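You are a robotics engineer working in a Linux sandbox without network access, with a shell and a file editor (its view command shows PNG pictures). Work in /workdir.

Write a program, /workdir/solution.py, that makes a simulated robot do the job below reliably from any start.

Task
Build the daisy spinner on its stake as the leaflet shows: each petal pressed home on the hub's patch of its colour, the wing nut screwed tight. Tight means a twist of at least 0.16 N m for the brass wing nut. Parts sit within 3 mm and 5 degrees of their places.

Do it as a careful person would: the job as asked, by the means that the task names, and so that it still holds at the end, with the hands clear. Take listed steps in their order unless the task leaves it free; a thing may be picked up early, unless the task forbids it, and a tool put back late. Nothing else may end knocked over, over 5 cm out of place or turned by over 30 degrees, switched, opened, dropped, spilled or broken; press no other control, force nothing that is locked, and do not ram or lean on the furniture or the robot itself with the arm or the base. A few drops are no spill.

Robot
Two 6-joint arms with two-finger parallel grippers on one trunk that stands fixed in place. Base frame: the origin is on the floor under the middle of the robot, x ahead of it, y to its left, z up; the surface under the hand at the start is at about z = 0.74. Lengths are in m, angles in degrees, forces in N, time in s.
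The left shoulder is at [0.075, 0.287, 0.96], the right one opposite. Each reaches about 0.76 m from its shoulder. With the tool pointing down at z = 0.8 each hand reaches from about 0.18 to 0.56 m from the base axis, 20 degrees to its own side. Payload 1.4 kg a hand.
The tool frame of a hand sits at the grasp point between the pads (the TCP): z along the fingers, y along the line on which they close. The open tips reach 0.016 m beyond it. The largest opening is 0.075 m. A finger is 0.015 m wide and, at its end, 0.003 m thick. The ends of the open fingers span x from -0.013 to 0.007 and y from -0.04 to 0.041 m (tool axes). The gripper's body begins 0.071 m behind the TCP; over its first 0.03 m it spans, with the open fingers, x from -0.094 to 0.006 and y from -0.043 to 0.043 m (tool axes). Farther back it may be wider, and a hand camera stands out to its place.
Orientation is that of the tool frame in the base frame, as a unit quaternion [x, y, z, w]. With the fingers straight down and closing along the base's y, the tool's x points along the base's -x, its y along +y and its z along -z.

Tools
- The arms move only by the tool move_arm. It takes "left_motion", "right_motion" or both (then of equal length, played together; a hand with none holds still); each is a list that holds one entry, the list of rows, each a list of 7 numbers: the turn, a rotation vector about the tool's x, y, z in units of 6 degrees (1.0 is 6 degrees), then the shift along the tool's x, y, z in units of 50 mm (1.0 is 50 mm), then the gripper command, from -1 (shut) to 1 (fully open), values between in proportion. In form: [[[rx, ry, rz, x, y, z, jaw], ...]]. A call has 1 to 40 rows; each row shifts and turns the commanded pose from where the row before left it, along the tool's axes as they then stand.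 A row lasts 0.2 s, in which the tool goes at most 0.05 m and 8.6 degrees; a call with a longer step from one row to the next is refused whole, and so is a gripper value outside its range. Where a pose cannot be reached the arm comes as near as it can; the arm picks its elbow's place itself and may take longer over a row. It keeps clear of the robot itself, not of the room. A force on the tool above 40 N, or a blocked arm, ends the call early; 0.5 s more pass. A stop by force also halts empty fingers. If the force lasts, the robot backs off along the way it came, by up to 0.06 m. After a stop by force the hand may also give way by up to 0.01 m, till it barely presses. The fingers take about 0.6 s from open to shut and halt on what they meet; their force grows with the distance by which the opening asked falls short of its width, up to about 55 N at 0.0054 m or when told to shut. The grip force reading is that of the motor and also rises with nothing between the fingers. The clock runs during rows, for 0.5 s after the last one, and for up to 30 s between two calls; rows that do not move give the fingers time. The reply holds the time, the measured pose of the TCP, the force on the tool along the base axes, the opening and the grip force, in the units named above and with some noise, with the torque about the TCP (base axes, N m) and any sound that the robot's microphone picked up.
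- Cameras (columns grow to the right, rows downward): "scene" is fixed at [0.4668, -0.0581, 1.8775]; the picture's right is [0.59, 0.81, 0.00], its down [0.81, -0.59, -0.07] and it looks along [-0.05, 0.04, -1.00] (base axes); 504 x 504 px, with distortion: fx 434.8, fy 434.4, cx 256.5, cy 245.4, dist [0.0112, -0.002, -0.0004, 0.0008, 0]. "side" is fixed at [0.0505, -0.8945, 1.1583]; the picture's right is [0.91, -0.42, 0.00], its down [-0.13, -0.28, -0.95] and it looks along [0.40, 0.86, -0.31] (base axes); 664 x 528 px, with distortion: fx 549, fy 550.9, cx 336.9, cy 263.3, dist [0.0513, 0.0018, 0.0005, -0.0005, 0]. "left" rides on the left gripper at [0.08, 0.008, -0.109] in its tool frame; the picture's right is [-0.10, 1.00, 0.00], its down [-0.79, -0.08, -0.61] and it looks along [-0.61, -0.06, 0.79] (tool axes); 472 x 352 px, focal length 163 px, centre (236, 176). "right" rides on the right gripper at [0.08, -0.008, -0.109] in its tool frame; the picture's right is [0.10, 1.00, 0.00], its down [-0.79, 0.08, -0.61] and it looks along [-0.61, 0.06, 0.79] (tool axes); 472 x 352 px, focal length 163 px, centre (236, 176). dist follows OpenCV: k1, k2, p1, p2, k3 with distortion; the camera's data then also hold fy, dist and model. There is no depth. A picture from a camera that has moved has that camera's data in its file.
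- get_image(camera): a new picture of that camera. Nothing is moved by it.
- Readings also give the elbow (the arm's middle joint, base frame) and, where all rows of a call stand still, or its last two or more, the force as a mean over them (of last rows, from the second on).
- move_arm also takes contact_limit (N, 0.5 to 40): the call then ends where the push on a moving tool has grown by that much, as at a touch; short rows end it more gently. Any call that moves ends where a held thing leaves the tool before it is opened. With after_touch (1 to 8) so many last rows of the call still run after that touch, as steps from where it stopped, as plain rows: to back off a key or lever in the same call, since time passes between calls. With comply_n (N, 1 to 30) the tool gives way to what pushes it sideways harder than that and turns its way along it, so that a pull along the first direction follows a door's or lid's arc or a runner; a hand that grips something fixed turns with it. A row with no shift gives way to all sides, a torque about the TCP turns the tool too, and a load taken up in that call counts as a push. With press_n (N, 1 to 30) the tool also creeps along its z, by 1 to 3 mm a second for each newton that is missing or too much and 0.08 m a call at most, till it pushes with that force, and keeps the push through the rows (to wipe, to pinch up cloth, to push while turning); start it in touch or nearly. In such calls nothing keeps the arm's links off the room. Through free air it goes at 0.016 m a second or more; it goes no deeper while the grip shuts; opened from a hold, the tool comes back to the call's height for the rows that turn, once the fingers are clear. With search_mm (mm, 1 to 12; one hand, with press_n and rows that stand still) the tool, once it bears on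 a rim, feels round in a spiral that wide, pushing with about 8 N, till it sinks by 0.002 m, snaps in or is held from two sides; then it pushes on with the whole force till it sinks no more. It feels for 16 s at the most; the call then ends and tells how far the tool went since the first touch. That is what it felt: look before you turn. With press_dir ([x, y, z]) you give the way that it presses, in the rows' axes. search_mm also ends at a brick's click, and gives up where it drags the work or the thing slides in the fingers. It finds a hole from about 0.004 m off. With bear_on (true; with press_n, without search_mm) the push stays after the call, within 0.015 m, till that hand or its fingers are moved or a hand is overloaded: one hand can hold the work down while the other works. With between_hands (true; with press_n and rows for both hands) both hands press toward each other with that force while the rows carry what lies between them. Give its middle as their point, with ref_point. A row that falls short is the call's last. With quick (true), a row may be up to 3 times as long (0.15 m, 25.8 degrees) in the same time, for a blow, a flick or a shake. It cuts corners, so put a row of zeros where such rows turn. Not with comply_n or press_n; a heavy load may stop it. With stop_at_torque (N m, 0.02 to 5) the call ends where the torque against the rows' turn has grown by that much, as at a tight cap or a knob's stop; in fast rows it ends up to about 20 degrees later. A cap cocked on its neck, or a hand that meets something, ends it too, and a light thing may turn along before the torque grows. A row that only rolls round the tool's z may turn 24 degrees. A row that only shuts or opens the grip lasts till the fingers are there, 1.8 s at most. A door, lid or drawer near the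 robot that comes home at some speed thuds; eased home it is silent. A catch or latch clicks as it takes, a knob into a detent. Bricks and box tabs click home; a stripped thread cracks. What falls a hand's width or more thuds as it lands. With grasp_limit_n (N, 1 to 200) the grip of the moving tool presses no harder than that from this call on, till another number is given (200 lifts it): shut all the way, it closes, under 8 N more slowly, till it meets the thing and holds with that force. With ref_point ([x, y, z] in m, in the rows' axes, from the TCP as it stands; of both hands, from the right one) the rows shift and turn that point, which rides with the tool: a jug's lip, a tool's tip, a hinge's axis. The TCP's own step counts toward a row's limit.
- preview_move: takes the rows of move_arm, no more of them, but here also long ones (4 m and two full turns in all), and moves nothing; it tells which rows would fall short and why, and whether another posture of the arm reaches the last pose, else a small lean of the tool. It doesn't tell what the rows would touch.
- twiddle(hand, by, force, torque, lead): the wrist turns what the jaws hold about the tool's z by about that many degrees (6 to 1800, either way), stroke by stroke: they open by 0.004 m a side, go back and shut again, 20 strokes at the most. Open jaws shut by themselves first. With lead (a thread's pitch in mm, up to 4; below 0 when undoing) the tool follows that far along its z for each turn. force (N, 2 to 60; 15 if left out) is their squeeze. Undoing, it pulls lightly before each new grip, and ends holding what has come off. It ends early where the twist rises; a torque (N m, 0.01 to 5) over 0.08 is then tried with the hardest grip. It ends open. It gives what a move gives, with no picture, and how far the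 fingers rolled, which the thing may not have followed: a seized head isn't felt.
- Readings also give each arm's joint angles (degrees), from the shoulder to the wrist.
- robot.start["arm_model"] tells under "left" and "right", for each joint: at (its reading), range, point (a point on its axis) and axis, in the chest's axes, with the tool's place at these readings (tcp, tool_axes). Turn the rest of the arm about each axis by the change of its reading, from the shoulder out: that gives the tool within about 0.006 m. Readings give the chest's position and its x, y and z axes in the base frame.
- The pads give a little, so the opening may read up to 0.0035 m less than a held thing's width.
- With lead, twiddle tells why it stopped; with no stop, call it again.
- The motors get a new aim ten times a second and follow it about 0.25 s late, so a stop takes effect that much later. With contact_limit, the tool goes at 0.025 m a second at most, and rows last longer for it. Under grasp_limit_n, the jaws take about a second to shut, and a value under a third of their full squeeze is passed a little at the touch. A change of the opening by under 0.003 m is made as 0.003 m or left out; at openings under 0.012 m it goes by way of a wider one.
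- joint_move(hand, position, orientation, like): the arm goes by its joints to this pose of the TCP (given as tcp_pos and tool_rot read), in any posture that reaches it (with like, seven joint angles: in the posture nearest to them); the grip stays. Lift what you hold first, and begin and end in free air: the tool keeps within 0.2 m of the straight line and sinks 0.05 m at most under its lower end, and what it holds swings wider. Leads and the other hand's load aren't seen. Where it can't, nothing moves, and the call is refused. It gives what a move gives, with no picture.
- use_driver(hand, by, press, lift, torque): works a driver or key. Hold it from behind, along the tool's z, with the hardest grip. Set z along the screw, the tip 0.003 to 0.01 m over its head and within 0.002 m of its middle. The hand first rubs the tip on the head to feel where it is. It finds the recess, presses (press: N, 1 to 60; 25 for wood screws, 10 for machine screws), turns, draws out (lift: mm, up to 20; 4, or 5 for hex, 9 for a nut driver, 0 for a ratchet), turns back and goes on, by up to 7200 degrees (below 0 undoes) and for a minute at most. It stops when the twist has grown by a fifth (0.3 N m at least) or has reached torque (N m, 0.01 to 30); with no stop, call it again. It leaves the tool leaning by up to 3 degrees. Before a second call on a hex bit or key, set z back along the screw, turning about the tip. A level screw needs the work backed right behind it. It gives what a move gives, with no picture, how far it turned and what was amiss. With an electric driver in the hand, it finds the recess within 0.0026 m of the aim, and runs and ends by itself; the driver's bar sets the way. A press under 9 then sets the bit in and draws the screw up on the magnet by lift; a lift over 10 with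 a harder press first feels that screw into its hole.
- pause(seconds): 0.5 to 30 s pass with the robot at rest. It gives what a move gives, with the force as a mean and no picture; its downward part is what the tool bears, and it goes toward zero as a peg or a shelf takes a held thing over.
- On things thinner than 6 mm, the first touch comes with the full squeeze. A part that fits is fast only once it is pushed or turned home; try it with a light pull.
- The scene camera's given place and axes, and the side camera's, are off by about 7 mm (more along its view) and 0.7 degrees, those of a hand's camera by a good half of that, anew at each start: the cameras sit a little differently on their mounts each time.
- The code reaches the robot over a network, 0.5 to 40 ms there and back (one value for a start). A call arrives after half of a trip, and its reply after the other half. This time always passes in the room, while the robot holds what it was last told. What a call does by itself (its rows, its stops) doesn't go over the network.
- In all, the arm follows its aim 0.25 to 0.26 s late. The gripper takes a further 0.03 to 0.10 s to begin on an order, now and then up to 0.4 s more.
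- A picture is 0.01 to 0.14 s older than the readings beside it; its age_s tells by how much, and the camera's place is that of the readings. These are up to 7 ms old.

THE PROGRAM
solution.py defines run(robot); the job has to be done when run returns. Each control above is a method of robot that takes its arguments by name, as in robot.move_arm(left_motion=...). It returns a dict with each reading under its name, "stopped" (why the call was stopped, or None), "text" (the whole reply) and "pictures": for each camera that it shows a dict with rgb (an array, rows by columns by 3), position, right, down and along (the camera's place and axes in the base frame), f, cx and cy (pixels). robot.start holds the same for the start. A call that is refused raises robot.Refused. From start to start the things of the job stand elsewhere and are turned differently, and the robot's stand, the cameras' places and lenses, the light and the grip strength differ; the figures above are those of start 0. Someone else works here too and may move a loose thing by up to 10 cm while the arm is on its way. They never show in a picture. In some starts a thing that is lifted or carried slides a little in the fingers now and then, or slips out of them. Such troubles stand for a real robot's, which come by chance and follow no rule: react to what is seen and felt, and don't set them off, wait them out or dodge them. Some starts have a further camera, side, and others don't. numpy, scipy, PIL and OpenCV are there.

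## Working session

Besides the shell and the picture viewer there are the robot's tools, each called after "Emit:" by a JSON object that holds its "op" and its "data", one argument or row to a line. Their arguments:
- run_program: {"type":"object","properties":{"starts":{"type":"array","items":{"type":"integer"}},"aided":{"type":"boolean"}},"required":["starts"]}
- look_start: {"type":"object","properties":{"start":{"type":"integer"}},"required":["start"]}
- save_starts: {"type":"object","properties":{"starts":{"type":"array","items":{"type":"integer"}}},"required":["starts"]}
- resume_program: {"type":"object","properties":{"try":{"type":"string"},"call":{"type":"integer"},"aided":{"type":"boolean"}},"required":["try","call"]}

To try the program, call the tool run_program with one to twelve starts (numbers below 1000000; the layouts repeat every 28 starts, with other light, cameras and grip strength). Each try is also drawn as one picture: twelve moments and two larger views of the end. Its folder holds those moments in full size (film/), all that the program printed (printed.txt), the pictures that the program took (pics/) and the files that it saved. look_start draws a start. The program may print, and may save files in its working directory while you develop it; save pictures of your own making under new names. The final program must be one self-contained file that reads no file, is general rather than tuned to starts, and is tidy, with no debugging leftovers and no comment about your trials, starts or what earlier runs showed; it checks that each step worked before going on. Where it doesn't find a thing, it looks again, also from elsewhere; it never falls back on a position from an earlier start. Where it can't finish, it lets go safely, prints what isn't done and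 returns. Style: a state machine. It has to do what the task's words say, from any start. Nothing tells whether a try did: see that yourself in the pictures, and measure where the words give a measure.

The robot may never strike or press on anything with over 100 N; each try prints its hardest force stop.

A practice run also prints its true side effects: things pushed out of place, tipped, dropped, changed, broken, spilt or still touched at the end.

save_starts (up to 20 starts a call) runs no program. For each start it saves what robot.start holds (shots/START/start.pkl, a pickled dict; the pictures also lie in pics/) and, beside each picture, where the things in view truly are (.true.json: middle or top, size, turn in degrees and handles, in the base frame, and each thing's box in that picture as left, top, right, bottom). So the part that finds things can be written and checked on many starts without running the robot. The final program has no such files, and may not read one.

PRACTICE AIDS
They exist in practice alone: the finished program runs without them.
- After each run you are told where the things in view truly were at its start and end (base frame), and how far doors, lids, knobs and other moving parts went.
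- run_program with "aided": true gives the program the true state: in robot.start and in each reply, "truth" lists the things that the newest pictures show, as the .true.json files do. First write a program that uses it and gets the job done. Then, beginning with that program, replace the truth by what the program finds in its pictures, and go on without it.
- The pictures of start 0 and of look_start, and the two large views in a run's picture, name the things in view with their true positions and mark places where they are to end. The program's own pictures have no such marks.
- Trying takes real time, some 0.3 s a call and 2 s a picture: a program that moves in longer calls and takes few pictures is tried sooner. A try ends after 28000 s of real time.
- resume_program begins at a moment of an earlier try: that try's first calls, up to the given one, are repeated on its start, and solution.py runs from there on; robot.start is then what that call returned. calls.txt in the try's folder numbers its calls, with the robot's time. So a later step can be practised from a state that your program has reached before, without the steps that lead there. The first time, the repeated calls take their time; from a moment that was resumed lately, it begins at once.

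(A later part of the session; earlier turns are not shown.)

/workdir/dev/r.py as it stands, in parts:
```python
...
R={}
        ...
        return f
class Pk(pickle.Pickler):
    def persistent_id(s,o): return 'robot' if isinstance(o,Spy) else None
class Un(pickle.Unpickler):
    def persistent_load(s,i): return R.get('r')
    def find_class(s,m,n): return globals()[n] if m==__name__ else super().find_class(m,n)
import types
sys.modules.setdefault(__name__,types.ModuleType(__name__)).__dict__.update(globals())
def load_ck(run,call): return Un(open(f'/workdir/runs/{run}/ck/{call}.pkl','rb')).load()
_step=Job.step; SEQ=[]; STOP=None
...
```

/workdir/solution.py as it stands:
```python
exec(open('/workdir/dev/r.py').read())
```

```bash
cd /workdir && cat src/m_job.py
```

```text
# ------------------------------------------------------- the state machine

SWEEP = ((0.27, 0.1), (0.3, 0.33), (0.5, 0.35), (0.62, 0.12))
MOST_STEPS, MOST_SETBACKS, MOST_STROKES = 500, 12, 45


class Job:
    """Each state is a method that does one step, checks it and returns the next state."""

    def __init__(self, robot):
        self.robot, self.scene = robot, Scene()
        self.spinner = Spinner(self.scene)
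        self.hands = Builder(robot, self.scene, self.spinner)
        self.part, self.aside, self.plan = None, False, None
        self.banned, self.waiting, self.moved_aside = set(), [], []
        self.setbacks, self.strokes, self.tight = 0, 0, False

    def run(self):
        state = self.wake
        for _ in range(MOST_STEPS):
            state = self.step(state)
            if state is None:
                break
        self.step(self.withdraw)
        self.report()

    def step(self, state):
        try:
            return state()
        except (Setback, self.robot.Refused) as trouble:
            print(f'{state.__name__}: {trouble}')
            self.setbacks += 1
            return self.recover if self.setbacks <= MOST_SETBACKS else None

    # getting ready

    def wake(self):
        for arm in self.hands.arms:
            arm.find_mount()
            self.hands.stow(arm)
        return self.find_stake

    def find_stake(self):
        picture = self.hands.overview()
        if self.scene.find_stand([picture]) < SEEN:
            raise Setback('the stake was not found')
        self.scene.survey(LOOSE, [picture])
        return self.calibrate

    def calibrate(self):
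        for arm in self.hands.arms:
            if arm.table_colour is None:
                self.hands.use(arm)
                self.hands.calibrate()
        return self.choose if all(name in self.scene.places for name in LOOSE) else self.search

    def search(self):
        """Looks for missing things from above, and then with each hand's camera."""
        self.hands.use(None)
        self.scene.survey(self.spinner.loose, [self.hands.overview()])
        for arm in self.hands.arms:
            for x, y in SWEEP:
                missing = [name for name in self.spinner.loose if name not in self.scene.places]
                if missing:
                    self.hands.use(arm)
                    point = np.array([x, y * SIDES[arm.side], TABLE])
                    self.scene.survey(missing, self.hands.views(ring(0.05, 0, 6) + point, (0.26, 0.32), 2))
        if self.spinner.due not in self.scene.places:
            raise Setback(f'the {self.spinner.due} was not found')
        return self.choose

    # deciding

    def choose(self):
        due = self.spinner.due
        if due is None:
            return None if self.tight else self.run_nut
        if due not in self.scene.places:
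            return self.search
        if due in PATCHES and abs(self.spinner.turn_needed(due)) > 8 * DEG:
            return self.turn_hub
        self.part, self.aside, self.waiting = due, False, []
        if due == 'hub':
            for name in ORDER[1:]:
                if name in self.scene.places and self.moved_aside.count(name) < 3 and self.under_rotor(name):
                    self.part, self.aside = name, True
                    break
        return self.study

    def under_rotor(self, name):
        """Whether a part could no longer be picked up once the parts before it are built in."""
        T, places = self.scene.places[name], self.scene.without(*ORDER)
        if np.linalg.norm(apply(T, SHAPES[name].middle) - self.spinner.axle(0)) > 0.28:
            return False
        rotor = {'hub': self.spinner.hub_for(name)} if name == ORDER[1] else {'rotor': places['stake']}
        if Relief(rotor).depths(T[None], cloud_of(name), ((4, -10),))[0, 0] > 0:
            return True
        return not Route(name, self.hands.arms, {**places, **rotor}, [], {}).can_take(T)

    def route(self, *without):
        return Route(self.part, self.hands.arms, self.scene.without(self.part, *without),
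                     self.spinner.goals(self.part), self.spinner.outlook(self.part))

    def study(self):
        """Looks closely at the chosen part and at what lies around it."""
        name, hands, T = self.part, self.hands, self.scene.places[self.part]
        middle = apply(T, SHAPES[name].middle)
        hands.use(min(hands.arms, key=lambda arm: np.linalg.norm(middle - TURRET * (1, SIDES[arm.side], 1)) - 0.07 * (arm is hands.arm)))
        pictures = hands.views(apply(T, cloud_of(name)[::len(cloud_of(name)) // 12]), (0.19, 0.23, 0.28), 2, [name])
        self.scene.update(name, pictures, thorough=True)
        if name not in self.scene.places:
            return self.search
        if np.linalg.norm(apply(self.scene.places[name], SHAPES[name].middle) - middle) > 0.04:
            return self.choose
        near = self.scene.near(name, middle, 0.14)
        self.scene.survey([other for other in self.spinner.loose if other in near], pictures)
        return self.decide

    def decide(self):
        """Plans to take the part; else to drag it to where it can be taken; else to clear away what hinders that."""
        name, places = self.part, self.scene.places
        T = places[name]
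        near = [other for other in self.scene.near(name, apply(T, SHAPES[name].middle), 0.12)
                if other in ORDER and other in self.spinner.loose and other not in self.waiting]
        hindrances = [other for other in near if covers(other, name, places)]
        if not hindrances:
            route = self.route()
            cost, *self.plan = route.best_take(T, self.aside, self.banned)
            if np.isfinite(cost):
                return self.take
            cost, *self.plan = route.best_slide(T, self.aside)
            if np.isfinite(cost):
                return self.drag
            for other in near:
                route = self.route(other)
                if route.can_take(T) or np.isfinite(route.best_slide(T, self.aside)[0]):
                    hindrances.append(other)
                    break
        if not hindrances:
            self.banned.clear()
            raise Setback(f'there is no way to get hold of the {name}')
        self.waiting.append(name)
        self.part, self.aside = hindrances[0], True
        return self.study

    # moving parts

    def drag(self):
        arm, tool, by = self.plan
        self.hands.use(arm)
        self.hands.drag(self.part, tool, by)
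        self.banned.clear()
        return self.study

    def take(self):
        arm, grip, stance = self.plan
        self.hands.use(arm)
        self.banned.add((arm, grip))
        self.hands.take(self.part, grips_for(self.part)[grip], stance)
        self.banned.clear()
        return self.carry

    def carry(self):
        """Goes on to build the held part in, or sets it down where it can be taken better."""
        hands, route = self.hands, self.route()
        grip = replace(hands.grip, pose=inv(hands.held))
        try:
            goal, drop, rest = route.best_put(hands.arm, grip, self.aside)
        except Setback:
            goal, drop, rest = route.best_put(hands.arm, hands.grip, True)
        if goal is not None:
            self.plan = route.goals[goal][0][:3, :3]
            return self.build_petal if self.part in PATCHES else self.build_on_axle
        if not hands.set_down(drop, rest, self.spinner.loose):
            return self.carry
        self.moved_aside.append(self.part)
        return self.choose

    # building

    def built(self, seat):
        self.spinner.built.append(self.part)
        self.setbacks = 0
        print(f'the {self.part} is on')
        self.hands.let_go(seat)

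    def build_on_axle(self):
        hands = self.hands
        self.built(hands.start_nut(self.plan) if self.part == 'nut' else hands.thread_on(self.plan))
        if self.part != 'nut':
            self.spinner.track([hands.arm.look()])
        return self.choose

    def turn_hub(self):
        hands, by = self.hands, self.spinner.turn_needed(self.spinner.due)
        hands.use(min(hands.arms, key=lambda arm: hands.pushing_strokes(arm, np.clip(by, -1.7, 1.7))[0] + 2 * (arm is not hands.arm)))
        hands.arm.opening = 0.0
        hands.look_at_spinner()
        by = self.spinner.turn_needed(self.spinner.due)
        if abs(by) > 8 * DEG:
            hands.turn_hub(np.clip(by, -1.7, 1.7))
        return self.choose

    def build_petal(self):
        hands, snaps = self.hands, self.hands.arm.snaps
        try:
            hands.press_petal(hands.seat_petal(), snaps)
        finally:
            if hands.arm.snaps > snaps:
                self.built(self.scene.places['hub'] @ mounting(self.part))
        if hands.part is not None:
            raise Setback(f'the {self.part} petal did not snap home')
        self.spinner.track([hands.arm.look()])
        return self.choose

    def run_nut(self):
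        hands = self.hands
        if hands.nut_pitch is None:
            _, arm, *self.plan = max(((min(high - low, 195 * DEG) - 0.5 * pitch, arm, pitch, low, high) for arm in hands.arms
                                      for pitch, (low, high) in hands.yaw_ranges(arm).items()), key=lambda option: option[0])
            hands.use(arm)
        self.strokes += 1
        if self.strokes > MOST_STROKES:
            print('the nut does not come home')
            return None
        return self.tighten if hands.run_nut(*self.plan) else self.run_nut

    def tighten(self):
        hands = self.hands
        hands.see_nut()
        options = hands.tightening_grips()
        if options:
            _, arm, pitch, yaw, low = min(options, key=lambda option: option[0])
            if arm is not hands.arm:
                hands.leave_nut()
                hands.use(arm)
            self.tight = hands.tighten_nut(pitch, yaw, low) > TIGHT_TWIST
        hands.leave_nut()
        return self.choose

    # troubles, and the end

    def recover(self):
        """Gets the hand free and goes on from what is known."""
        hands = self.hands
        if 'stake' not in self.scene.places:
            return self.find_stake
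        if hands.arm is not None:
            hands.leave_nut()
            if hands.part is not None and not hands.holding():
                hands.part = None
            if hands.part is None and hands.arm.opening == 0 and hands.arm.width > 0.004:
                hands.arm.grip(hands.arm.width + 0.008)
            if hands.relief().lack(hands.arm.pose[None], (hands.arm.width,), (PASSING,), hands.load())[0, 0] > 0:
                hands.rise(0.04)
        if hands.part is not None:
            self.aside = True
            return self.carry
        return self.calibrate

    def withdraw(self):
        """Sets down what is still held, and takes the hands away."""
        hands = self.hands
        hands.leave_nut()
        if hands.holding():
            self.aside = True
            self.carry()
        hands.use(None)

    def report(self):
        missing = [name for name in ORDER if name not in self.spinner.built]
        if missing:
            print('not done: not built in are', ', '.join(missing))
        elif not self.tight:
            print('not done: the wing nut is not tight')
        else:
            print('the daisy spinner is built')


def run(robot):
    Job(robot).run()
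```

```bash
cd /workdir && python3 - <<'E'
s=open('dev/r.py').read()
a=s.index('class Pk'); b=s.index('def load_ck')
s=s[:a]+'''class Pk(pickle.Pickler):
    def persistent_id(s,o):
        if isinstance(o,Spy): return 'robot'
        if isinstance(o,type) and globals().get(o.__name__) is o and o.__module__ not in ('builtins','numpy'): return o.__name__
class Un(pickle.Unpickler):
    def persistent_load(s,i): return R.get('r') if i=='robot' else globals()[i]
'''+s[b:]
open('dev/r.py','w').write(s)
E
cat solution.py
```

```text
exec(open('/workdir/dev/r.py').read())
```

Emit:
{"op": "run_program", "data": {
  "starts": [1],
  "aided": true
}}

```text
start 1: the program ran to its end; ended at 1210 s after 788 calls; force stops 0; side effects: none; picture: runs/037_start1/film.png
truly, at the start (base frame, m): spinner hub middle [0.305, 0.17, 0.752], turned -129.0 degrees; daisy centre middle [0.557, -0.079, 0.748], turned 40.0 degrees; red petal middle [0.498, -0.153, 0.749], turned -162.0 degrees; orange petal middle [0.428, 0.317, 0.771], turned 30.0 degrees; yellow petal middle [0.267, -0.277, 0.748], turned -82.0 degrees; green petal middle [0.224, 0.346, 0.748], turned 52.0 degrees; blue petal middle [0.381, -0.054, 0.748], turned 83.0 degrees; purple petal middle [0.427, 0.143, 0.748], turned -10.0 degrees; brass wing nut middle [0.28, -0.118, 0.748], turned -73.0 degrees; spinner stake middle [0.358, 0.05, 0.787], turned -90.0 degrees; right petal rack middle [0.427, -0.229, 0.754], turned -99.0 degrees; left petal rack middle [0.365, 0.309, 0.754], turned 90.0 degrees; daisy spinner leaflet middle [0.724, 0.12, 0.873], turned -93.0 degrees
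truly, at the end (base frame, m): spinner hub middle [0.475, 0.05, 0.788], turned 7.0 degrees; daisy centre middle [0.475, 0.05, 0.808], turned 60.0 degrees; red petal middle [0.552, 0.06, 0.795], turned 8.0 degrees; orange petal middle [0.508, 0.12, 0.795], turned 5.0 degrees; yellow petal middle [0.425, 0.109, 0.795], turned 10.0 degrees; green petal middle [0.397, 0.04, 0.795], turned 7.0 degrees; blue petal middle [0.444, -0.021, 0.795], turned 8.0 degrees; purple petal middle [0.523, -0.011, 0.795], turned 8.0 degrees; brass wing nut middle [0.475, 0.05, 0.83], turned -120.0 degrees; left petal rack middle [0.364, 0.309, 0.754], turned 89.0 degrees
[612] take: the right arm was stopped: stopped in row 3 (right hand): the held thing left the tool; the commanded pose is now the measured one
[631] take: the right arm was stopped: stopped in row 3 (right hand): the held thing left the tool; the commanded pose is now the measured one
[788] the daisy spinner is built
cpu 82 mem 240
```

```bash
cd /workdir && grep -v "down miss\|settle x" runs/037_start1/log.txt | cut -c1-190 | head -150; wc runs/037_start1/log.txt
```

```text
== 0 t0 cpu1 wake None None
   [1] find_mount  -> 0.959 
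   [3] find_mount  -> 0.9493 
== 4 t4 cpu1 find_stake None None
   [5] update hub -> 0.5715 [-129.5    0.     0.   301.1  172.5  740. ]
   [5] update red -> 0.8625 [-162.6   -0.5   -3.8  543.9 -134.4  750.8]
   [5] update orange -> 0.5895 [ 88.2   0.  -13.  411.2 273.3 741.6]
   [5] update yellow -> 0.8308 [  37.7    0.   -13.   223.2 -307.6  741.6]
   [5] update green -> 0.8658 [-127.7    0.   -13.   250.9  389.2  741.6]
   [5] update blue -> 0.8709 [-38.8   0.  -13.  338.5 -22.8 741.6]
   [5] update purple -> 0.846 [-69.6   0.  -13.  402.8 189.1 741.6]
   [5] update left rack -> 0.9245 [ -99.1    0.     0.   420.4 -228.6  740. ]
   [5] update right rack -> 0.852 [ 89.1   0.    0.  361.9 312.1 740. ]
   [5] update centre -> 0.9471 [ -2.3   0.    0.  552.6 -78.4 740. ]
   [5] update nut -> 0.883 [ -73.8    0.7   90.   285.7 -113.   748.4]
== 5 t4 cpu6 calibrate None None
== 50 t81 cpu9 choose None right
== 50 t81 cpu9 study orange aside right
   [58] update orange -> 0.5169 [ 91.8  -1.3  -3.1 427.7 270.  763.6]
   [58] update purple -> 0.7424 [-68.6   0.  -13.  403.3 190.  741.6]
   [58] update right rack -> 0.8433 [ 88.9   0.    0.  361.9 312.1 740. ]
== 58 t97 cpu11 decide orange aside left
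   [58] best_take [ 91.8  -1.3  -3.1 427.7 270.  763.6] True -> (7.574,left,44,[ 91.8  -1.3  -3.  427.7 270.  763.6]) 
== 58 t97 cpu12 take orange aside left
   [61] sight orange [ 91.8  -1.3  -3.1 427.7 270.  763.6] -> [ 89.    0.4  -0.5 424.  270.4 764.1] 
   [63] sight orange [ 89.    0.4  -0.5 424.  270.4 764.1] -> [ 89.1   0.3  -0.1 424.  270.6 764.2] 
   [65] sight orange [ 89.1   0.3  -0.1 424.  270.6 764.2] -> [ 89.1  -0.1   0.3 423.9 270.9 764.2] 
   [66] grip 0 200 -> None w13.3
   [68] check_hold  -> 0.6135 chg [-1.2  1.4  0.8  0.3 -0.5  1.8] plan [-1.2  1.4  0.8  0.7 -0.5  3.4] w13.3
== 68 t108 cpu12 carry orange aside left
   [68] best_put left True -> (None,[120.    0.    0.  313.5 -95.4 744.5],[120.    0.  -13.  313.5 -95.4 741.6]) 
   [71] check_hold  -> 0.6169 chg [ 0.1 -0.5  0.  -0.1  0.  -0.1] plan [-1.1  0.9  0.9  0.6 -0.5  3.4] w13.3
   [71] update yellow -> 0.6193 [  38.3    0.   -13.   221.5 -309.8  741.6]
   [71] update blue -> 0.8611 [-38.4   0.  -13.  336.9 -21.  741.6]
   [71] update nut -> 0.7123 [ -72.7   -2.5   90.   283.9 -113.1  748.4]
   [74] grip 0.0218 -> None w22.3
== 75 t122 cpu14 choose orange aside left
== 75 t122 cpu14 study purple aside left
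   [81] update purple -> 0.7936 [-68.9   0.  -13.  402.5 188.9 741.6]
   [81] update right rack -> 0.8437 [ 88.7   0.    0.  363.8 312.4 740. ]
== 81 t131 cpu15 decide purple aside left
   [81] best_take [-68.9   0.  -13.  402.5 188.9 741.6] True -> (7.468,left,6,[-68.9   0.  -13.  402.5 188.9 741.6]) 
== 81 t131 cpu16 take purple aside left
   [84] sight purple [-68.9   0.  -13.  402.5 188.9 741.6] -> [-69.3   0.  -17.  399.8 188.5 742.5] 
   [86] sight purple [-69.3   0.  -17.  399.8 188.5 742.5] -> [-69.2   0.  -17.9 399.8 188.5 742.7] 
   [88] sight purple [-69.2   0.  -17.9 399.8 188.5 742.7] -> [-68.9  -0.6 -19.  399.8 187.5 741. ] 
   [89] grip 0 200 -> None w13.7
   [91] check_hold  -> 0.8211 chg [ 0.3 -1.2 -0.7 -0.1 -0.2  0.4] plan [ 0.3 -1.2 -0.7  1.3 -0.2  0. ] w13.7
== 91 t144 cpu16 carry purple aside left
   [91] best_put left True -> (None,[ 90.    0.  -13.  525.  328.  741.6],[ 90.    0.  -13.  525.  328.  741.6]) 
   [94] check_hold  -> 0.8234 chg [ 0.2 -0.4  0.1 -0.2  0.   0.1] plan [ 0.5 -1.6 -0.5  1.1 -0.2  0.1] w13.7
   [97] grip 0.0218 -> None w21.6
== 98 t159 cpu17 choose purple aside left
== 98 t159 cpu17 study blue aside left
   [104] update blue -> 0.8017 [-38.5   0.  -13.  337.  -21.5 741.6]
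   [104] update red -> 0.8099 [-163.9    0.   -13.   535.  -132.6  741.6]
   [104] update orange -> 0.6625 [121.5   0.  -13.  316.1 -94.6 741.6]
   [104] update left rack -> 0.6733 [ -99.2    0.     0.   422.3 -237.   740. ]
   [104] update nut -> 0.8011 [ -73.    -0.8   90.   285.4 -112.6  748.4]
== 104 t167 cpu18 decide blue aside left
   [104] best_take [-38.5   0.  -13.  337.  -21.5 741.6] True -> (7.907,left,6,[-38.5   0.  -13.  337.  -21.5 741.6]) 
== 104 t167 cpu19 take blue aside left
   [107] sight blue [-38.5   0.  -13.  337.  -21.5 741.6] -> [-38.4   1.  -11.9 336.6 -22.5 742.3] 
   [109] sight blue [-38.4   1.  -11.9 336.6 -22.5 742.3] -> [-38.4   1.3 -12.2 336.4 -22.2 743.1] 
   [111] sight blue [-38.4   1.3 -12.2 336.4 -22.2 743.1] -> [-38.4   1.3 -12.6 336.3 -22.4 743.1] 
   [112] grip 0 200 -> None w13.7
   [114] check_hold  -> 0.8148 chg [ 0.2  1.5  0.5 -0.1 -0.  -0.3] plan [ 0.2  1.5  0.5  0.  -0.   1.3] w13.7
== 114 t177 cpu19 carry blue aside left
   [114] best_put left True -> (None,[-90.    0.  -13.  229.  -82.1 741.6],[-90.    0.  -13.  229.  -82.1 741.6]) 
   [117] check_hold  -> 0.8129 chg [-0.1 -0.4 -0.1  0.2 -0.1 -0.5] plan [ 0.1  1.1  0.3  0.2 -0.1  0.8] w13.7
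   [117] update orange -> 0.605 [121.2   0.  -13.  313.1 -92.7 741.6]
   [117] update left rack -> 0.891 [ -98.8    0.     0.   419.4 -224.7  740. ]
   [117] update nut -> 0.7964 [ -72.1   -2.5   90.   282.7 -110.7  748.4]
   [120] grip 0.0218 -> None w21.2
== 121 t188 cpu22 choose blue aside left
== 121 t188 cpu22 study centre aside left
   [129] update centre -> 0.8167 [  2.3   0.    0.  551.3 -79.6 740. ]
   [129] update red -> 0.8029 [-162.6    0.   -13.   539.2 -136.5  741.6]
== 129 t205 cpu22 decide centre aside right
   [129] best_take [  2.3   0.    0.  551.3 -79.6 740. ] True -> (6.666,right,12,[  2.3   0.    0.  551.3 -79.6 740. ]) 
== 129 t205 cpu23 take centre aside right
   [132] sight centre [  2.3   0.    0.  551.3 -79.6 740. ] -> [  2.2  -0.5   0.5 553.2 -78.8 739.6] 
   [134] sight centre [  2.2  -0.5   0.5 553.2 -78.8 739.6] -> [  1.7  -0.6   0.5 553.1 -79.  739.9] 
   [136] sight centre [  1.7  -0.6   0.5 553.1 -79.  739.9] -> [  1.3  -0.5   0.6 552.9 -79.1 740.1] 
   [137] grip 0 30 -> None w54.4
   [139] check_hold  -> 0.9206 chg [ 0.8 -1.4  0.1  0.4  0.2  1.2] plan [ 0.8 -1.4  0.1  0.2  0.1  0.9] w54.4
== 139 t215 cpu24 carry centre aside right
   [139] best_put right True -> (None,[ 60.   0.   0. 237. 107. 740.],[ 60.   0.   0. 237. 107. 740.]) 
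   [142] check_hold  -> 0.8505 chg [ 0.3  0.1 -0.   0.1  0.1 -0.2] plan [ 1.1 -1.2  0.   0.3  0.2  0.7] w54.4
   [142] update hub -> 0.1309 None
== 142 t220 cpu26 carry centre aside right
   [142] best_put right True -> (None,[ 60.   0.   0. 235. 105. 740.],[ 60.   0.   0. 235. 105. 740.]) 
   [145] check_hold  -> 0.8678 chg [-0.1 -0.2  0.2  0.1  0.  -0.1] plan [ 1.  -1.5  0.2  0.4  0.2  0.6] w54.4
   [148] grip 0.062 -> None w62.6
== 149 t230 cpu27 choose centre aside right
== 149 t230 cpu27 search centre aside right
   [152] update hub -> 0.541 [-128.     0.     0.   245.5  160.6  740. ]
   [152] update red -> 0.8505 [-162.5    0.   -13.   538.6 -136.2  741.6]
   [152] update orange -> 0.5798 [121.6   0.  -13.  316.  -96.4 741.6]
   [152] update yellow -> 0.8168 [  37.7    0.   -13.   223.2 -307.6  741.6]
   [152] update green -> 0.8645 [-127.6   -0.   -13.   250.8  389.2  741.6]
   [152] update blue -> 0.8533 [-89.7   0.  -13.  232.  -86.2 741.6]
   [152] update purple -> 0.856 [ 89.6   0.  -13.  521.7 327.9 741.6]
   [152] update left rack -> 0.9245 [ -99.1    0.     0.   420.4 -228.6  740. ]
   [152] update right rack -> 0.8691 [ 88.9   0.    0.  360.9 312.3 740. ]
   [152] update centre -> 0.7716 [ 57.3   0.    0.  233.3 112.1 740. ]
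   [152] update nut -> 0.8714 [ -73.9    1.4   90.   285.8 -113.   748.4]
== 152 t236 cpu29 choose centre aside None
== 152 t236 cpu29 study hub None
   [158] update hub -> 0.545 [-128.     0.     0.   243.2  164.4  740. ]
   [158] update green -> 0.853 [-127.8    0.   -13.   250.1  392.9  741.6]
   [158] update centre -> 0.6551 [ 59.9 -23.8   6.6 238.7 117.6 757.5]
== 158 t251 cpu32 decide hub left
== 158 t251 cpu32 study centre aside left
   [164] update centre -> 0.6693 [ 60.7 -21.4   2.9 238.  118.4 756.7]
   [164] update hub -> 0.5751 [-128.3    0.     0.   243.9  163.9  740. ]
   [164] update orange -> 0.5294 [121.    0.  -13.  313.6 -89.  741.6]
   [164] update right rack -> 0.8758 [ 88.9   0.    0.  361.6 314.2 740. ]
== 164 t260 cpu35 decide centre aside left
   [164] best_take [ 60.7 -21.4   2.9 238.  118.4 756.7] True -> (7.028,left,51,[ 60.7 -21.4   2.9 238.  118.4 756.7]) 
== 164 t260 cpu36 take centre aside left
   [167] sight centre [ 60.7 -21.4   2.9 238.  118.4 756.7] -> [ 62.1 -19.    3.9 239.4 120.2 755. ] 
   [169] sight centre [ 62.1 -19.    3.9 239.4 120.2 755. ] -> [ 62.1 -17.5   3.6 239.4 119.9 753.6] 
   [171] sight centre [ 62.1 -17.5   3.6 239.4 119.9 753.6] -> [ 62.3 -17.6   3.7 239.2 119.9 753.7] 
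   [172] grip 0 30 -> None w54.4
   [174] check_hold  -> 0.7223 chg [ 0.7 -0.1  0.1 -1.7 -0.4  0. ] plan [ 0.7 -0.1  0.1 -2.  -0.6  1. ] w54.4
== 174 t275 cpu37 carry centre aside left
   [174] best_put left True -> (None,[-150.    0.    0.  507.  247.  740.],[-150.    0.    0.  507.  247.  740.]) 
   [177] check_hold  -> 0.9321 chg [ 4.4 -4.1  0.2  0.1 -0.2  1.3] plan [ 5.1 -4.2  0.3 -2.  -0.9  2.3] w54.4
   [177] update right rack -> 0.8704 [ 89.1   0.    0.  361.8 311.2 740. ]
   [180] grip 0.062 -> None w62.3
== 181 t287 cpu37 choose centre aside left
== 181 t287 cpu38 study hub left
   [187] update hub -> 0.7261 [-128.3    0.     0.   243.9  163.2  740. ]
   [187] update green -> 0.7474 [-128.1    0.   -13.   249.   395.8  741.6]
   [187] update right rack -> 0.7534 [ 89.    0.    0.  359.2 314.4 740. ]
== 187 t293 cpu39 decide hub left
   [187] best_take [-128.3    0.     0.   243.9  163.2  740. ] False -> (1.035,left,1,[-128.3    0.     0.   243.9  163.2  740. ]) 
== 187 t293 cpu39 take hub left
   [190] sight hub [-128.3    0.     0.   243.9  163.2  740. ] -> [-128.2   -0.7   -0.8  241.4  162.6  741. ] 
   [192] sight hub [-128.2   -0.7   -0.8  241.4  162.6  741. ] -> [-128.2   -0.8   -0.8  241.6  162.4  741.1] 
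   [194] sight hub [-128.2   -0.8   -0.8  241.6  162.4  741.1] -> [-128.2   -0.9   -0.8  241.6  162.1  740.8] 
   [195] grip 0 30 -> None w23.0
   [197] check_hold  -> 0.8047 chg [-0.7 -1.   0.1 -0.3 -0.3  0.9] plan [-0.7 -1.   0.1 -0.1 -0.3  1. ] w23.0
== 197 t305 cpu39 carry hub left
   [197] best_put left False -> (0,None,None) 
== 197 t305 cpu39 build_on_axle hub left
   [200] check_hold  -> 0.8662 chg [ 0.   0.1  0.   0.1  0.  -0.1] plan [-0.7 -0.9  0.1 -0.1 -0.2  0.9] w23.0
   [200] track  -> 0.6517 [ -0.1   0.3   0.9 473.5  57.9 736.1]
   [207] hop 0.094 0.064 (0,0) -> 0.06503 
  648  7411 43276 runs/037_start1/log.txt
```

View /workdir/runs/037_start1/film.png

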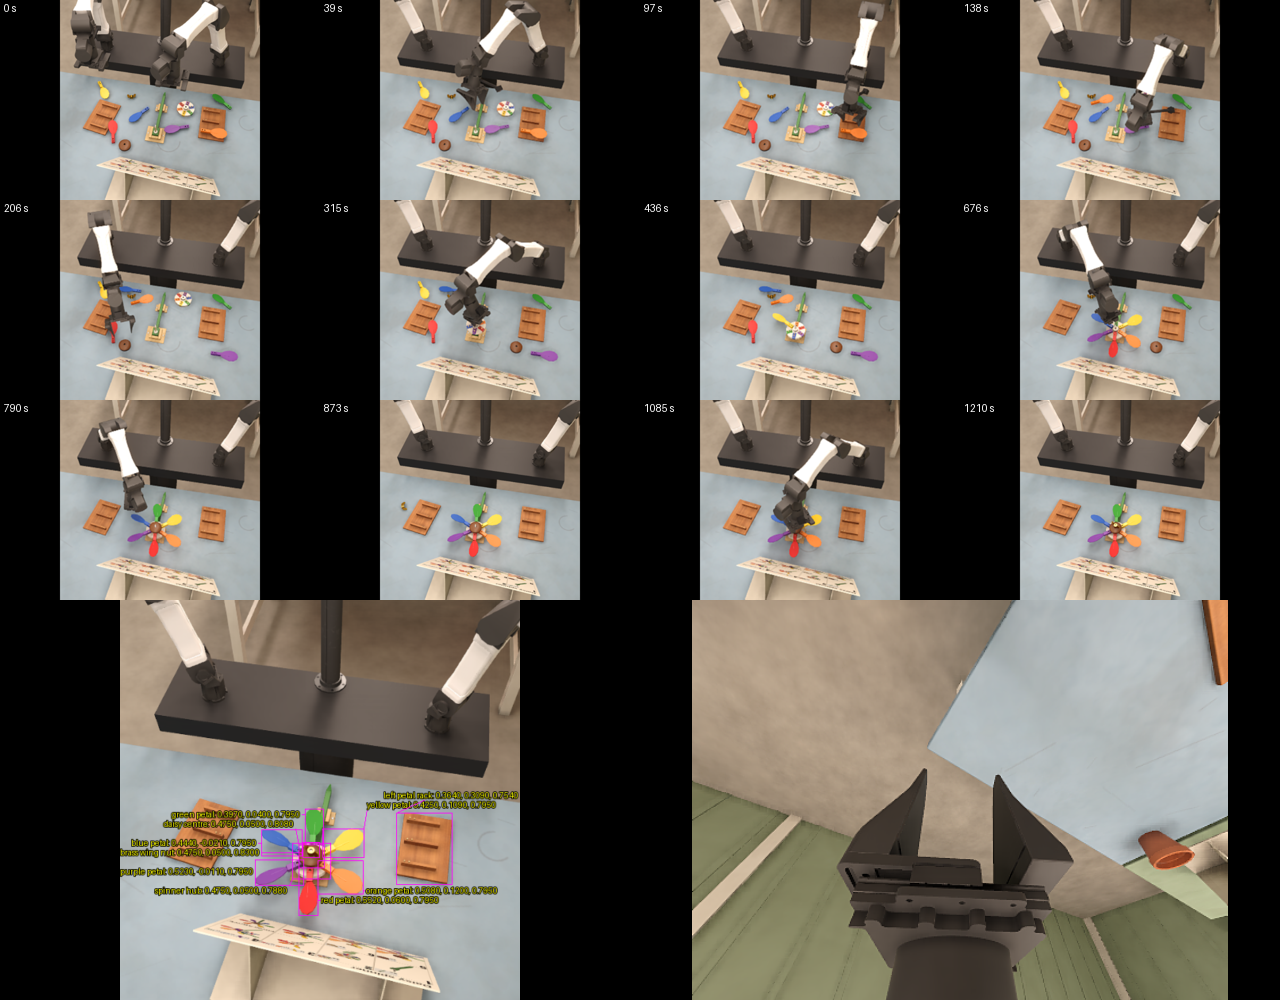

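```bash
cd /workdir && tail -n +151 <(grep -v "down miss\|settle x" runs/037_start1/log.txt) | grep -v "update\|sight\|grip \|== .*choose\|best_" | cut -c1-130 | awk 'NR<=75 || NR>=150' | head -190
```

```text
[208] the hub is on
   [211] track  -> 0.8728 [ 65.   -0.5  -0.  471.5  54.8 778.2]
== 211 t325 cpu40 study yellow left
== 219 t339 cpu41 decide yellow right
== 219 t339 cpu42 take yellow right
   [229] check_hold  -> 0.7414 chg [-0.5  0.2  0.1  0.4  0.2  0.4] plan [-0.5  0.2  0.1  0.3  0.2 -0.8] w13.7
== 229 t350 cpu42 carry yellow right
   [232] check_hold  -> 0.6671 chg [-0.5 -0.5 -0.3 -0.  -0.1  0.2] plan [-1.  -0.3 -0.2  0.3  0.  -0.6] w13.7
== 236 t364 cpu43 study yellow right
== 242 t371 cpu44 decide yellow right
== 242 t371 cpu44 take yellow right
   [252] check_hold  -> 0.857 chg [-1.   0.2 -0.5  1.3  0.   0.9] plan [-1.   0.2 -0.5  0.1  0.   0.2] w13.3
== 252 t380 cpu44 carry yellow right
== 252 t380 cpu44 build_petal yellow right
   [255] check_hold  -> 0.8276 chg [ 0.5  0.2  0.2 -0.  -0.1  0.4] plan [-0.5  0.5 -0.3  0.1 -0.1  0.6] w13.3
   [255] track ((.,[-174.8    0.3   -0.   441.9   52.7  839.6])) True -> 0.6998 [ 65.3  -0.3   0.1 472.1  51.2 776.9]
   [257] check_hold  -> 0.8369 chg [-0.2 -0.  -0.   0.   0.   0. ] plan [-0.7  0.5 -0.3  0.1 -0.   0.6] w13.3
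   [257] track ((.,[-174.7    0.2   -0.6  443.3   47.8  811.8])) False -> 0.7159 [ 65.2  -0.3   0.2 471.9  50.9 776.5]
   [259] check_hold  -> 0.8262 chg [-0.1 -0.1 -0.1  0.   0.1  0.1] plan [-0.8  0.4 -0.4  0.1  0.1  0.7] w13.3
   [259] track ((.,[-174.9    0.1   -0.7  443.2   48.4  801.4])) False -> 0.664 [ 64.9  -0.1   0.  471.7  51.3 776.8]
   [266] check_hold  -> 0.8324 chg [ 0.3  0.   0.1 -0.  -0.   0.1] plan [-0.5  0.4 -0.3  0.1  0.1  0.8] w13.3
   [266] track ((.,[-175.3   -0.3    0.5  441.9   47.   800.8])) False -> 0.6636 [ 63.2  -0.4  -0.5 472.4  50.6 777.4]
   ! [273] None snap ['heard: snap']
[274] the yellow is on
   [277] track  -> 0.58 [ 61.2  -1.3  -1.8 472.2  49.8 777.6]
== 277 t408 cpu45 turn_hub yellow right
   [280] track  -> 0.5851 [ 61.4  -1.2  -1.5 471.5  51.  777.3]
   [288] track  -> 0.6732 [119.8  -1.7  -1.9 470.7  51.2 777.5]
== 288 t420 cpu45 study orange right
== 294 t428 cpu47 decide orange right
== 294 t428 cpu47 take orange right
   [306] check_hold  -> 0.5222 chg [-0.5 -1.4  0.  -0.3  0.3  1.4] plan [-0.5 -1.4  0.  -1.7  0.3 -0.8] w13.3
== 306 t449 cpu47 carry orange left
== 306 t449 cpu47 build_petal orange left
   [309] check_hold  -> 0.8466 chg [ 0.2  2.5  0.3  0.5 -0.3  3. ] plan [-0.3  1.1  0.3 -1.3  0.   2.1] w13.3
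   [309] track ((.,[180.    3.3  -2.5 441.8  53.5 841.7])) True -> 0.5036 [119.5  -1.6  -1.3 471.   52.  777.9]
   [311] check_hold  -> 0.8209 chg [ 0.5  0.   0.1  0.1 -0.1  0.3] plan [ 0.2  1.1  0.4 -1.2 -0.1  2.5] w13.3
   [311] track ((.,[179.4   0.6  -1.6 442.1  51.  811.8])) False -> 0.5055 [119.6  -1.5  -1.6 470.6  51.8 777.5]
   [313] check_hold  -> 0.8556 chg [ 0.1 -0.4  0.  -0.   0.  -0.1] plan [ 0.2  0.7  0.4 -1.2 -0.1  2.4] w13.3
   [313] track ((.,[179.6   0.5  -2.  442.   52.2 800.3])) False -> 0.5254 [119.7  -1.7  -1.7 470.6  52.1 777.3]
   [320] check_hold  -> 0.8547 chg [-0.3  0.1 -0.  -0.1  0.  -0. ] plan [-0.1  0.8  0.3 -1.3 -0.1  2.4] w13.3
   [320] track ((.,[179.6   0.3  -3.1 440.1  53.  801.2])) False -> 0.4915 [120.2  -0.7  -2.3 471.8  52.1 778.1]
   [327] check_hold  -> 0.8507 chg [-0.   0.1 -0.   0.  -0.   0.1] plan [-0.1  0.9  0.3 -1.2 -0.1  2.4] w13.3
   [327] track ((.,[-180.     1.1   -1.9  439.6   52.3  800.1])) False -> 0.5002 [120.7  -0.3  -2.2 471.1  51.9 778. ]
   [334] check_hold  -> 0.8272 chg [ 0.1  0.2  0.   0.1 -0.   0. ] plan [-0.1  1.1  0.3 -1.2 -0.1  2.4] w13.3
   [334] track ((.,[-179.4    1.9   -1.3  441.    51.2  802.7])) False -> 0.4532 [120.8   0.   -2.2 471.   51.4 778.2]
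   ! [340] None snap ['heard: snap']
[341] the orange is on
   [344] track  -> 0.477 [123.3   0.8  -2.3 471.2  51.4 777.6]
== 344 t485 cpu48 turn_hub orange left
   [347] track  -> 0.5365 [123.1   1.4  -2.3 471.5  49.8 777.1]
   [355] track  -> 0.5375 [177.1   0.6  -2.  471.   50.9 777.8]
== 355 t498 cpu49 study red left
== 363 t516 cpu50 decide red right
== 363 t516 cpu50 take red right
   [373] check_hold  -> 0.8608 chg [ 0.7 -0.4  0.2  1.1  0.2  2.3] plan [ 0.7 -0.4  0.2 -1.8  0.2  0.9] w13.3
== 373 t527 cpu50 carry red right
== 373 t527 cpu50 build_petal red right
   [376] check_hold  -> 0.8656 chg [ 0.4 -0.1  0.   0.2  0.1  0.2] plan [ 1.  -0.6  0.2 -1.6  0.3  1.2] w13.3
   [376] track ((.,[177.1   0.4  -2.  441.4  52.3 841.5])) True -> 0.4584 [178.    0.6  -3.8 470.8  50.6 777.1]
   [378] check_hold  -> 0.8649 chg [-0.3  0.3 -0.1 -0.1 -0.   0. ] plan [ 0.7 -0.3  0.2 -1.7  0.3  1.2] w13.3
   [378] track ((.,[178.    0.9  -3.7 441.5  49.2 810.4])) False -> 0.4413 [177.2   0.3  -3.1 471.3  50.6 777.4]
   [380] check_hold  -> 0.8613 chg [ 0.3 -0.3  0.   0.1  0.1  0.1] plan [ 1.1 -0.6  0.2 -1.5  0.4  1.3] w13.3
   [380] track ((.,[177.   -0.2  -2.5 442.   50.1 800.7])) False -> 0.3869 [177.    0.1  -2.6 470.3  50.8 777.2]
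   ! [387] None snap ['heard: snap']
[388] the red is on
   [391] track  -> 0.504 [175.2   2.1  -2.3 471.3  50.6 777.8]
== 391 t545 cpu50 turn_hub red right
   [394] track  -> 0.5364 [175.    1.5  -1.7 470.5  51.4 777.5]
   [403] track  -> 0.5991 [-112.9    1.8   -2.3  469.8   51.6  777.8]
== 403 t559 cpu51 study purple right
== 411 t576 cpu52 decide purple left
== 411 t576 cpu52 take purple left
   [421] check_hold  -> 0.8733 chg [ 0.4  0.5 -0.7  0.8  0.2  0.8] plan [ 0.4  0.5 -0.7  1.   0.2  1.1] w13.3
== 421 t586 cpu52 carry purple left
== 613 t839 cpu68 calibrate nut right
== 613 t839 cpu68 search nut right
== 616 t845 cpu68 study nut None
== 622 t855 cpu69 decide nut right
== 622 t855 cpu71 take nut right
   ! [631] stopped in row 3 (right hand): the held thing left the tool; the commanded pose is now the measured one None []
[631] take: the right arm was stopped: stopped in row 3 (right hand): the held thing left the tool; the commanded pose is now the 
== 631 t867 cpu72 recover nut right
== 632 t868 cpu72 calibrate nut right
== 632 t868 cpu72 search nut right
== 635 t873 cpu72 study nut None
== 641 t883 cpu73 decide nut right
== 641 t883 cpu75 take nut right
   [651] check_hold  -> 0.6884 chg [-1.7 -2.7  0.   0.8 -0.8  1.4] plan [-1.7 -2.7  0.   0.8 -4.3  0.6] w43.9
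== 651 t899 cpu75 carry nut right
   [654] check_hold  -> 0.728 chg [ 0.6 -1.7 -0.   0.8 -0.  -0.4] plan [-1.1 -4.4  0.   1.6 -4.3  0.3] w43.9
== 658 t914 cpu78 study nut right
== 664 t921 cpu79 decide nut right
== 664 t921 cpu79 take nut right
   [676] check_hold  -> 0.6591 chg [-0.7 -1.   0.1 -0.8  0.   0.6] plan [-0.7 -1.   0.1 -0.8  0.  -2.8] w15.8
== 676 t941 cpu79 carry nut left
== 676 t941 cpu79 build_on_axle nut left
   [679] check_hold  -> 0.6643 chg [ 0.1  0.2  0.  -0.   0.   0.1] plan [-0.6 -0.8  0.2 -0.8  0.  -2.7] w15.8
   [682] check_hold  -> 0.6069 chg [ 0.1 -0.   0.   0.1  0.   0. ] plan [-0.5 -0.9  0.2 -0.7  0.  -2.6] w15.8
   [682] track  -> 0.6312 [  6.8  -0.9   1.3 470.2  53.3 775.1]
   [688] hop 0.094 0.0797 (0,5.5) -> 0.08986 
   [694] hop 0.094 0.0797 (0,0) -> 0.08436 
[694] the nut is on
== 696 t965 cpu80 run_nut nut left
   [699] track ((.,[-120.1    0.     0.   469.7   52.4  822.8])) True -> 0.6229 [  6.    0.7   0.1 468.7  53.  777.2]
   [699] see_nut  -> 0.6004 [-119.9    0.     0.   469.1   53.   824.9]
   [701] track ((.,[-119.9    0.     0.   469.1   53.   824.9])) False -> 0.607 [  5.9   0.8   0.2 468.8  52.6 777.2]
   [701] see_nut  -> 0.5934 [-120.8    0.     0.   469.3   52.5  824.9]
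   [705] release_nut 1.244 -> 3.734 
== 705 t982 cpu80 run_nut nut left
   [707] track ((.,[ 25.3   0.    0.  469.3  52.5 824.9])) False -> 0.4946 [  6.1   0.7   0.2 470.3  52.9 777.4]
   [707] see_nut  -> 0.683 [ 25.4   0.    0.  470.8  52.8 824.4]
   [711] release_nut 0.653 -> 3.145 
== 711 t1003 cpu80 run_nut nut left
   [713] track ((.,[-154.8    0.     0.   470.8   52.8  824.4])) False -> 0.4944 [  6.2   0.7   0.3 470.3  52.7 777.2]
   [713] see_nut  -> 0.6782 [-155.3    0.     0.   470.8   52.5  823.6]
   [718] release_nut 0.6411 -> 3.132 
== 718 t1022 cpu81 run_nut nut left
   [720] track ((.,[ 25.3   0.    0.  470.8  52.5 823.6])) False -> 0.5361 [  6.2   0.7   0.2 471.1  52.7 777.3]
   [720] see_nut  -> 0.6574 [ 21.7   0.    0.  471.5  52.6 823. ]
   [725] release_nut 0.5887 -> 3.078 
== 725 t1042 cpu81 run_nut nut left
   [727] track ((.,[-154.6    0.     0.   471.5   52.6  823. ])) False -> 0.5403 [  6.3   0.8   0.2 471.2  53.1 777.3]
   [727] see_nut  -> 0.6514 [-153.8    0.     0.   471.7   53.   822.4]
   [732] release_nut 0.6672 -> 3.157 
== 732 t1060 cpu81 run_nut nut left
   [734] track ((.,[ 25.3   0.    0.  471.7  53.  822.4])) False -> 0.5356 [  6.4   0.8   0.3 471.3  52.9 777.2]
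   [734] see_nut  -> 0.6516 [ 24.8   0.    0.  471.8  52.8 821.6]
   [739] release_nut 0.6422 -> 3.133 
== 739 t1080 cpu81 run_nut nut left
   [741] track ((.,[-154.7    0.     0.   471.8   52.8  821.6])) False -> 0.5471 [  6.5   0.8   0.3 471.5  52.8 777.2]
   [741] see_nut  -> 0.63 [-158.1    0.     0.   472.    52.6  821. ]
   [745] release_nut 0.5911 -> 3.084 
== 745 t1099 cpu81 run_nut nut left
   [747] track ((.,[ 25.1   0.    0.  472.   52.6 821. ])) False -> 0.5891 [  6.6   0.7   0.2 472.   52.2 777.2]
   [747] see_nut  -> 0.6216 [ 26.3   0.    0.  472.5  52.1 820.4]
   [751] release_nut 0.6682 -> 3.156 
== 751 t1121 cpu81 run_nut nut left
   [753] track ((.,[-154.5    0.     0.   472.5   52.1  820.4])) False -> 0.5462 [  6.7   0.9   0.3 471.9  52.6 777.1]
   [753] see_nut  -> 0.671 [-155.2    0.     0.   472.5   52.5  819.7]
   [757] release_nut 0.6431 -> 3.135 
== 757 t1139 cpu81 run_nut nut left
   [759] track ((.,[ 25.2   0.    0.  472.5  52.5 819.7])) False -> 0.592 [  6.9   0.8   0.4 471.9  52.6 777.2]
   [759] see_nut  -> 0.6532 [ 25.2   0.    0.  472.4  52.5 819.2]
   [763] release_nut 0.6499 -> 3.141 
== 763 t1157 cpu82 run_nut nut left
   [765] track ((.,[-154.7    0.     0.   472.4   52.5  819.2])) False -> 0.5708 [  6.9   0.9   0.5 471.6  53.2 777.2]
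   [765] see_nut  -> 0.6242 [-155.8    0.     0.   472.2   53.   818.6]
   [769] release_nut 0.6317 -> 3.122 
== 769 t1174 cpu82 run_nut nut left
   [771] track ((.,[ 25.3   0.    0.  472.2  53.  818.6])) False -> 0.6002 [  7.    0.9   0.3 471.9  53.  777.1]
   [771] see_nut  -> 0.626 [ 23.9   0.    0.  472.4  52.9 817.9]
   ! [774] stopped in row 23 (left hand): the torque grew by the amount asked; the commanded pose is now the measured one None []
   [775] release_nut 0.6274 -> 2.19 
== 775 t1190 cpu82 tighten nut left
   [776] track ((.,[-101.5    0.     0.   472.4   52.9  817.9])) False -> 0.4189 [  7.1   1.4  -0.5 471.   52.6 778.3]
   [776] see_nut  -> 0.6725 [-104.9    0.     0.   471.8   53.   818.6]
   [778] track ((.,[-104.9    0.     0.   471.8   53.   818.6])) False -> 0.6075 [  7.3   1.   -0.2 471.3  51.9 778. ]
   [778] see_nut  -> 0.7234 [-104.9    0.     0.   471.9   52.1  818.2]
   [784] release_nut 0.2975 -> -0.01 
   [784] tighten_nut 0.2443 0.2975 -2.495 -> 0.53 
== 786 t1203 cpu82 withdraw nut left
[788] the daisy spinner is built
```

```bash
cd /workdir && free -m; nproc; cat /sys/fs/cgroup/memory.max 2>/dev/null; awk '/^== 595|^== 59[0-9]|^== 60[0-9]/{p=1} p{print} /^== 658/{exit}' runs/037_start1/log.txt | grep -v "update [a-mo-z]" | cut -c1-200; echo; awk '/build_petal/{p=1} /turn_hub|study/{p=0} p' runs/037_start1/log.txt | grep "settle\|down\|build_petal\|snap" | cut -c1-100
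```

```text
               total        used        free      shared  buff/cache   available
Mem:            3984         302        3761          13          89        3682
Swap:              0           0           0
2
== 590 t806 cpu62 carry nut right
   [590] best_put right False -> (None,[-150.     0.    90.   377.  -353.   748.4],[-150.     0.    90.   377.  -353.   748.4]) 
   [593] check_hold  -> 0.7399 chg [-0.8 -0.3  0.2 -0.  -0.9 -0.4] plan [-3.2  1.3  0.3 -0.3 -2.6 -1. ] w45.0
   [595] down miss [-0.6  0.6  0.5] F[ 0. -1.  2.]
   [596] grip 0.0537 -> None w54.0
== 597 t819 cpu65 choose nut right
== 597 t819 cpu65 study nut right
   [603] update nut -> 0.7554 [-150.4  -16.7   90.   379.  -352.3  748.4]
== 603 t824 cpu65 decide nut right
   [603] best_take [-150.4  -16.7   90.   379.  -352.3  748.4] False -> (8.069,right,8,[-150.4   -0.    90.   379.  -352.3  748.4]) 
== 603 t824 cpu68 take nut right
   [606] sight nut [-150.4  -16.7   90.   379.  -352.3  748.4] -> [-150.4  -16.2   90.2  379.7 -354.   747. ] 
   [608] sight nut [-150.4  -16.2   90.2  379.7 -354.   747. ] -> [-150.5  -16.2   90.   379.5 -353.9  747.1] 
   [609] down miss [-1.4 -0.5  0.6] F[-2.  2.  6.]
   [610] sight nut [-150.5  -16.2   90.   379.5 -353.9  747.1] -> [-151.   -16.4   90.4  379.3 -353.7  747.3] 
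   [611] grip 0 20 -> None w43.2
   ! [612] stopped in row 3 (right hand): the held thing left the tool; the commanded pose is now the measured one None []
[612] take: the right arm was stopped: stopped in row 3 (right hand): the held thing left the tool; the commanded pose is now the measured one
== 612 t838 cpu68 recover nut right
   [613] grip 0.0217 -> None w22.0
== 613 t839 cpu68 calibrate nut right
== 613 t839 cpu68 search nut right
   [616] update nut -> 0.8574 [-150.3  -18.7   90.   385.1 -351.7  748.8]
== 616 t845 cpu68 choose nut None
== 616 t845 cpu68 study nut None
   [622] update nut -> 0.7584 [-150.2  -17.3   90.   379.1 -352.   748.4]
== 622 t855 cpu69 decide nut right
   [622] best_take [-150.2  -17.3   90.   379.1 -352.   748.4] False -> (9.106,right,7,[-150.2   -0.    90.   379.1 -352.   748.4]) 
== 622 t855 cpu71 take nut right
   [625] sight nut [-150.2  -17.3   90.   379.1 -352.   748.4] -> [-149.6  -16.7   90.7  381.5 -353.7  746.6] 
   [627] sight nut [-149.6  -16.7   90.7  381.5 -353.7  746.6] -> [-149.3  -16.2   90.4  381.4 -353.8  746.6] 
   [628] down miss [-0.7 -0.5  0.8] F[-0. -0.  3.]
   [629] sight nut [-149.3  -16.2   90.4  381.4 -353.8  746.6] -> [-149.2  -16.2   90.5  381.7 -354.1  746.3] 
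   [630] grip 0 20 -> None w43.6
   ! [631] stopped in row 3 (right hand): the held thing left the tool; the commanded pose is now the measured one None []
[631] take: the right arm was stopped: stopped in row 3 (right hand): the held thing left the tool; the commanded pose is now the measured one
== 631 t867 cpu72 recover nut right
   [632] grip 0.0292 -> None w28.8
== 632 t868 cpu72 calibrate nut right
== 632 t868 cpu72 search nut right
   [635] update nut -> 0.8599 [-148.7  -18.1   90.   388.7 -348.6  748.6]
== 635 t873 cpu72 choose nut None
== 635 t873 cpu72 study nut None
   [641] update nut -> 0.732 [-150.   -17.2   90.   381.5 -349.9  748.4]
== 641 t883 cpu73 decide nut right
   [641] best_take [-150.   -17.2   90.   381.5 -349.9  748.4] False -> (10.22,right,47,[-150.    -0.    90.   381.5 -349.9  748.4]) 
== 641 t883 cpu75 take nut right
   [644] sight nut [-150.   -17.2   90.   381.5 -349.9  748.4] -> [-149.3  -16.5   89.6  383.2 -350.6  745.4] 
   [646] sight nut [-149.3  -16.5   89.6  383.2 -350.6  745.4] -> [-149.2  -15.6   89.6  383.1 -350.5  744.7] 
   [647] down miss [-1.8 -0.1  3.4] F[-5. -0.  6.]
   [648] sight nut [-149.2  -15.6   89.6  383.1 -350.5  744.7] -> [-149.3  -14.9   89.8  383.2 -350.4  744.4] 
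   [649] grip 0 20 -> None w44.3
   [651] check_hold  -> 0.6884 chg [-1.7 -2.7  0.   0.8 -0.8  1.4] plan [-1.7 -2.7  0.   0.8 -4.3  0.6] w43.9
== 651 t899 cpu75 carry nut right
   [651] best_put right False -> (None,[ 60.    0.   19.  347.  -97.  742.8],[ 60.   0.   0. 347. -97. 740.]) 
   [654] check_hold  -> 0.728 chg [ 0.6 -1.7 -0.   0.8 -0.  -0.4] plan [-1.1 -4.4  0.   1.6 -4.3  0.3] w43.9
   [656] down miss [ 2.2 -0.8  2.6] F[-0. -0.  2.]
   [657] grip 0.0537 -> None w54.0
== 658 t914 cpu78 choose nut right

== 252 t380 cpu44 build_petal yellow right
   [263] settle x4 miss [-0.1 -0.4 -0.3] F[-0.  0. -1.]
   [264] down miss [0.7 0.6 8.9] F[ 0. -0.  2.]
   [270] settle x4 miss [-0.7  0.5  0.5] F[-1. -2. -0.]
   [271] down miss [0.7 1.1 1.9] F[-1.  0.  1.]
   ! [273] None snap ['heard: snap']
== 306 t449 cpu47 build_petal orange left
   [317] settle x4 miss [-0.8  0.6 -0.4] F[ 0. -0. -1.]
   [318] down miss [ 1.  -0.2  7.7] F[-1.  0.  1.]
   [324] settle x4 miss [-0.5 -0.2 -1.2] F[-1.  1. -1.]
   [325] down miss [ 0.8 -0.6  7.3] F[0. 0. 3.]
   [331] settle x4 miss [ 2.2 -0.9  1.2] F[-0. -0.  1.]
   [332] down miss [ 2.3 -2.2  8.3] F[-0.  0.  4.]
   [338] settle x4 miss [0.6 0.5 0.1] F[-1.  0. -0.]
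   [339] down miss [ 0.  -1.4  1.6] F[ 0. -0.  0.]
   ! [340] None snap ['heard: snap']
== 373 t527 cpu50 build_petal red right
   [384] settle x4 miss [0.3 0.4 1.2] F[-1. -1.  0.]
   [385] down miss [0.2 1.2 2.6] F[ 0. -0.  2.]
   ! [387] None snap ['heard: snap']
== 421 t586 cpu52 build_petal purple left
   [432] settle x4 miss [-0.2  0.8  0.5] F[ 2. -1.  0.]
   [433] down miss [0.2 0.4 2.5] F[-0.  0.  2.]
   ! [435] None snap ['heard: snap']
== 468 t646 cpu54 build_petal blue right
   [477] settle x2 miss [-0.2 -0.2 -0.5] F[ 0.  0. -1.]
   [478] down miss [0.  0.4 2. ] F[-0.  0.  1.]
   ! [479] None snap ['heard: snap']
== 512 t704 cpu57 build_petal green left
   [523] settle x4 miss [ 0.4 -0.5 -0.5] F[ 1. -1. -0.]
   [524] down miss [ 1.  -1.   8.1] F[ 0. -1.  4.]
   [528] settle x2 miss [ 0.  -0.4  0.6] F[-0. -1. -1.]
   [529] down miss [ 0.4 -0.5  6.6] F[-0. -0.  4.]
   [534] settle x3 miss [-0.4  0.  -0.2] F[ 2. -1. -0.]
   [535] down miss [-0.8  0.   1.1] F[-1. -1.  1.]
   ! [536] None snap ['heard: snap']
```

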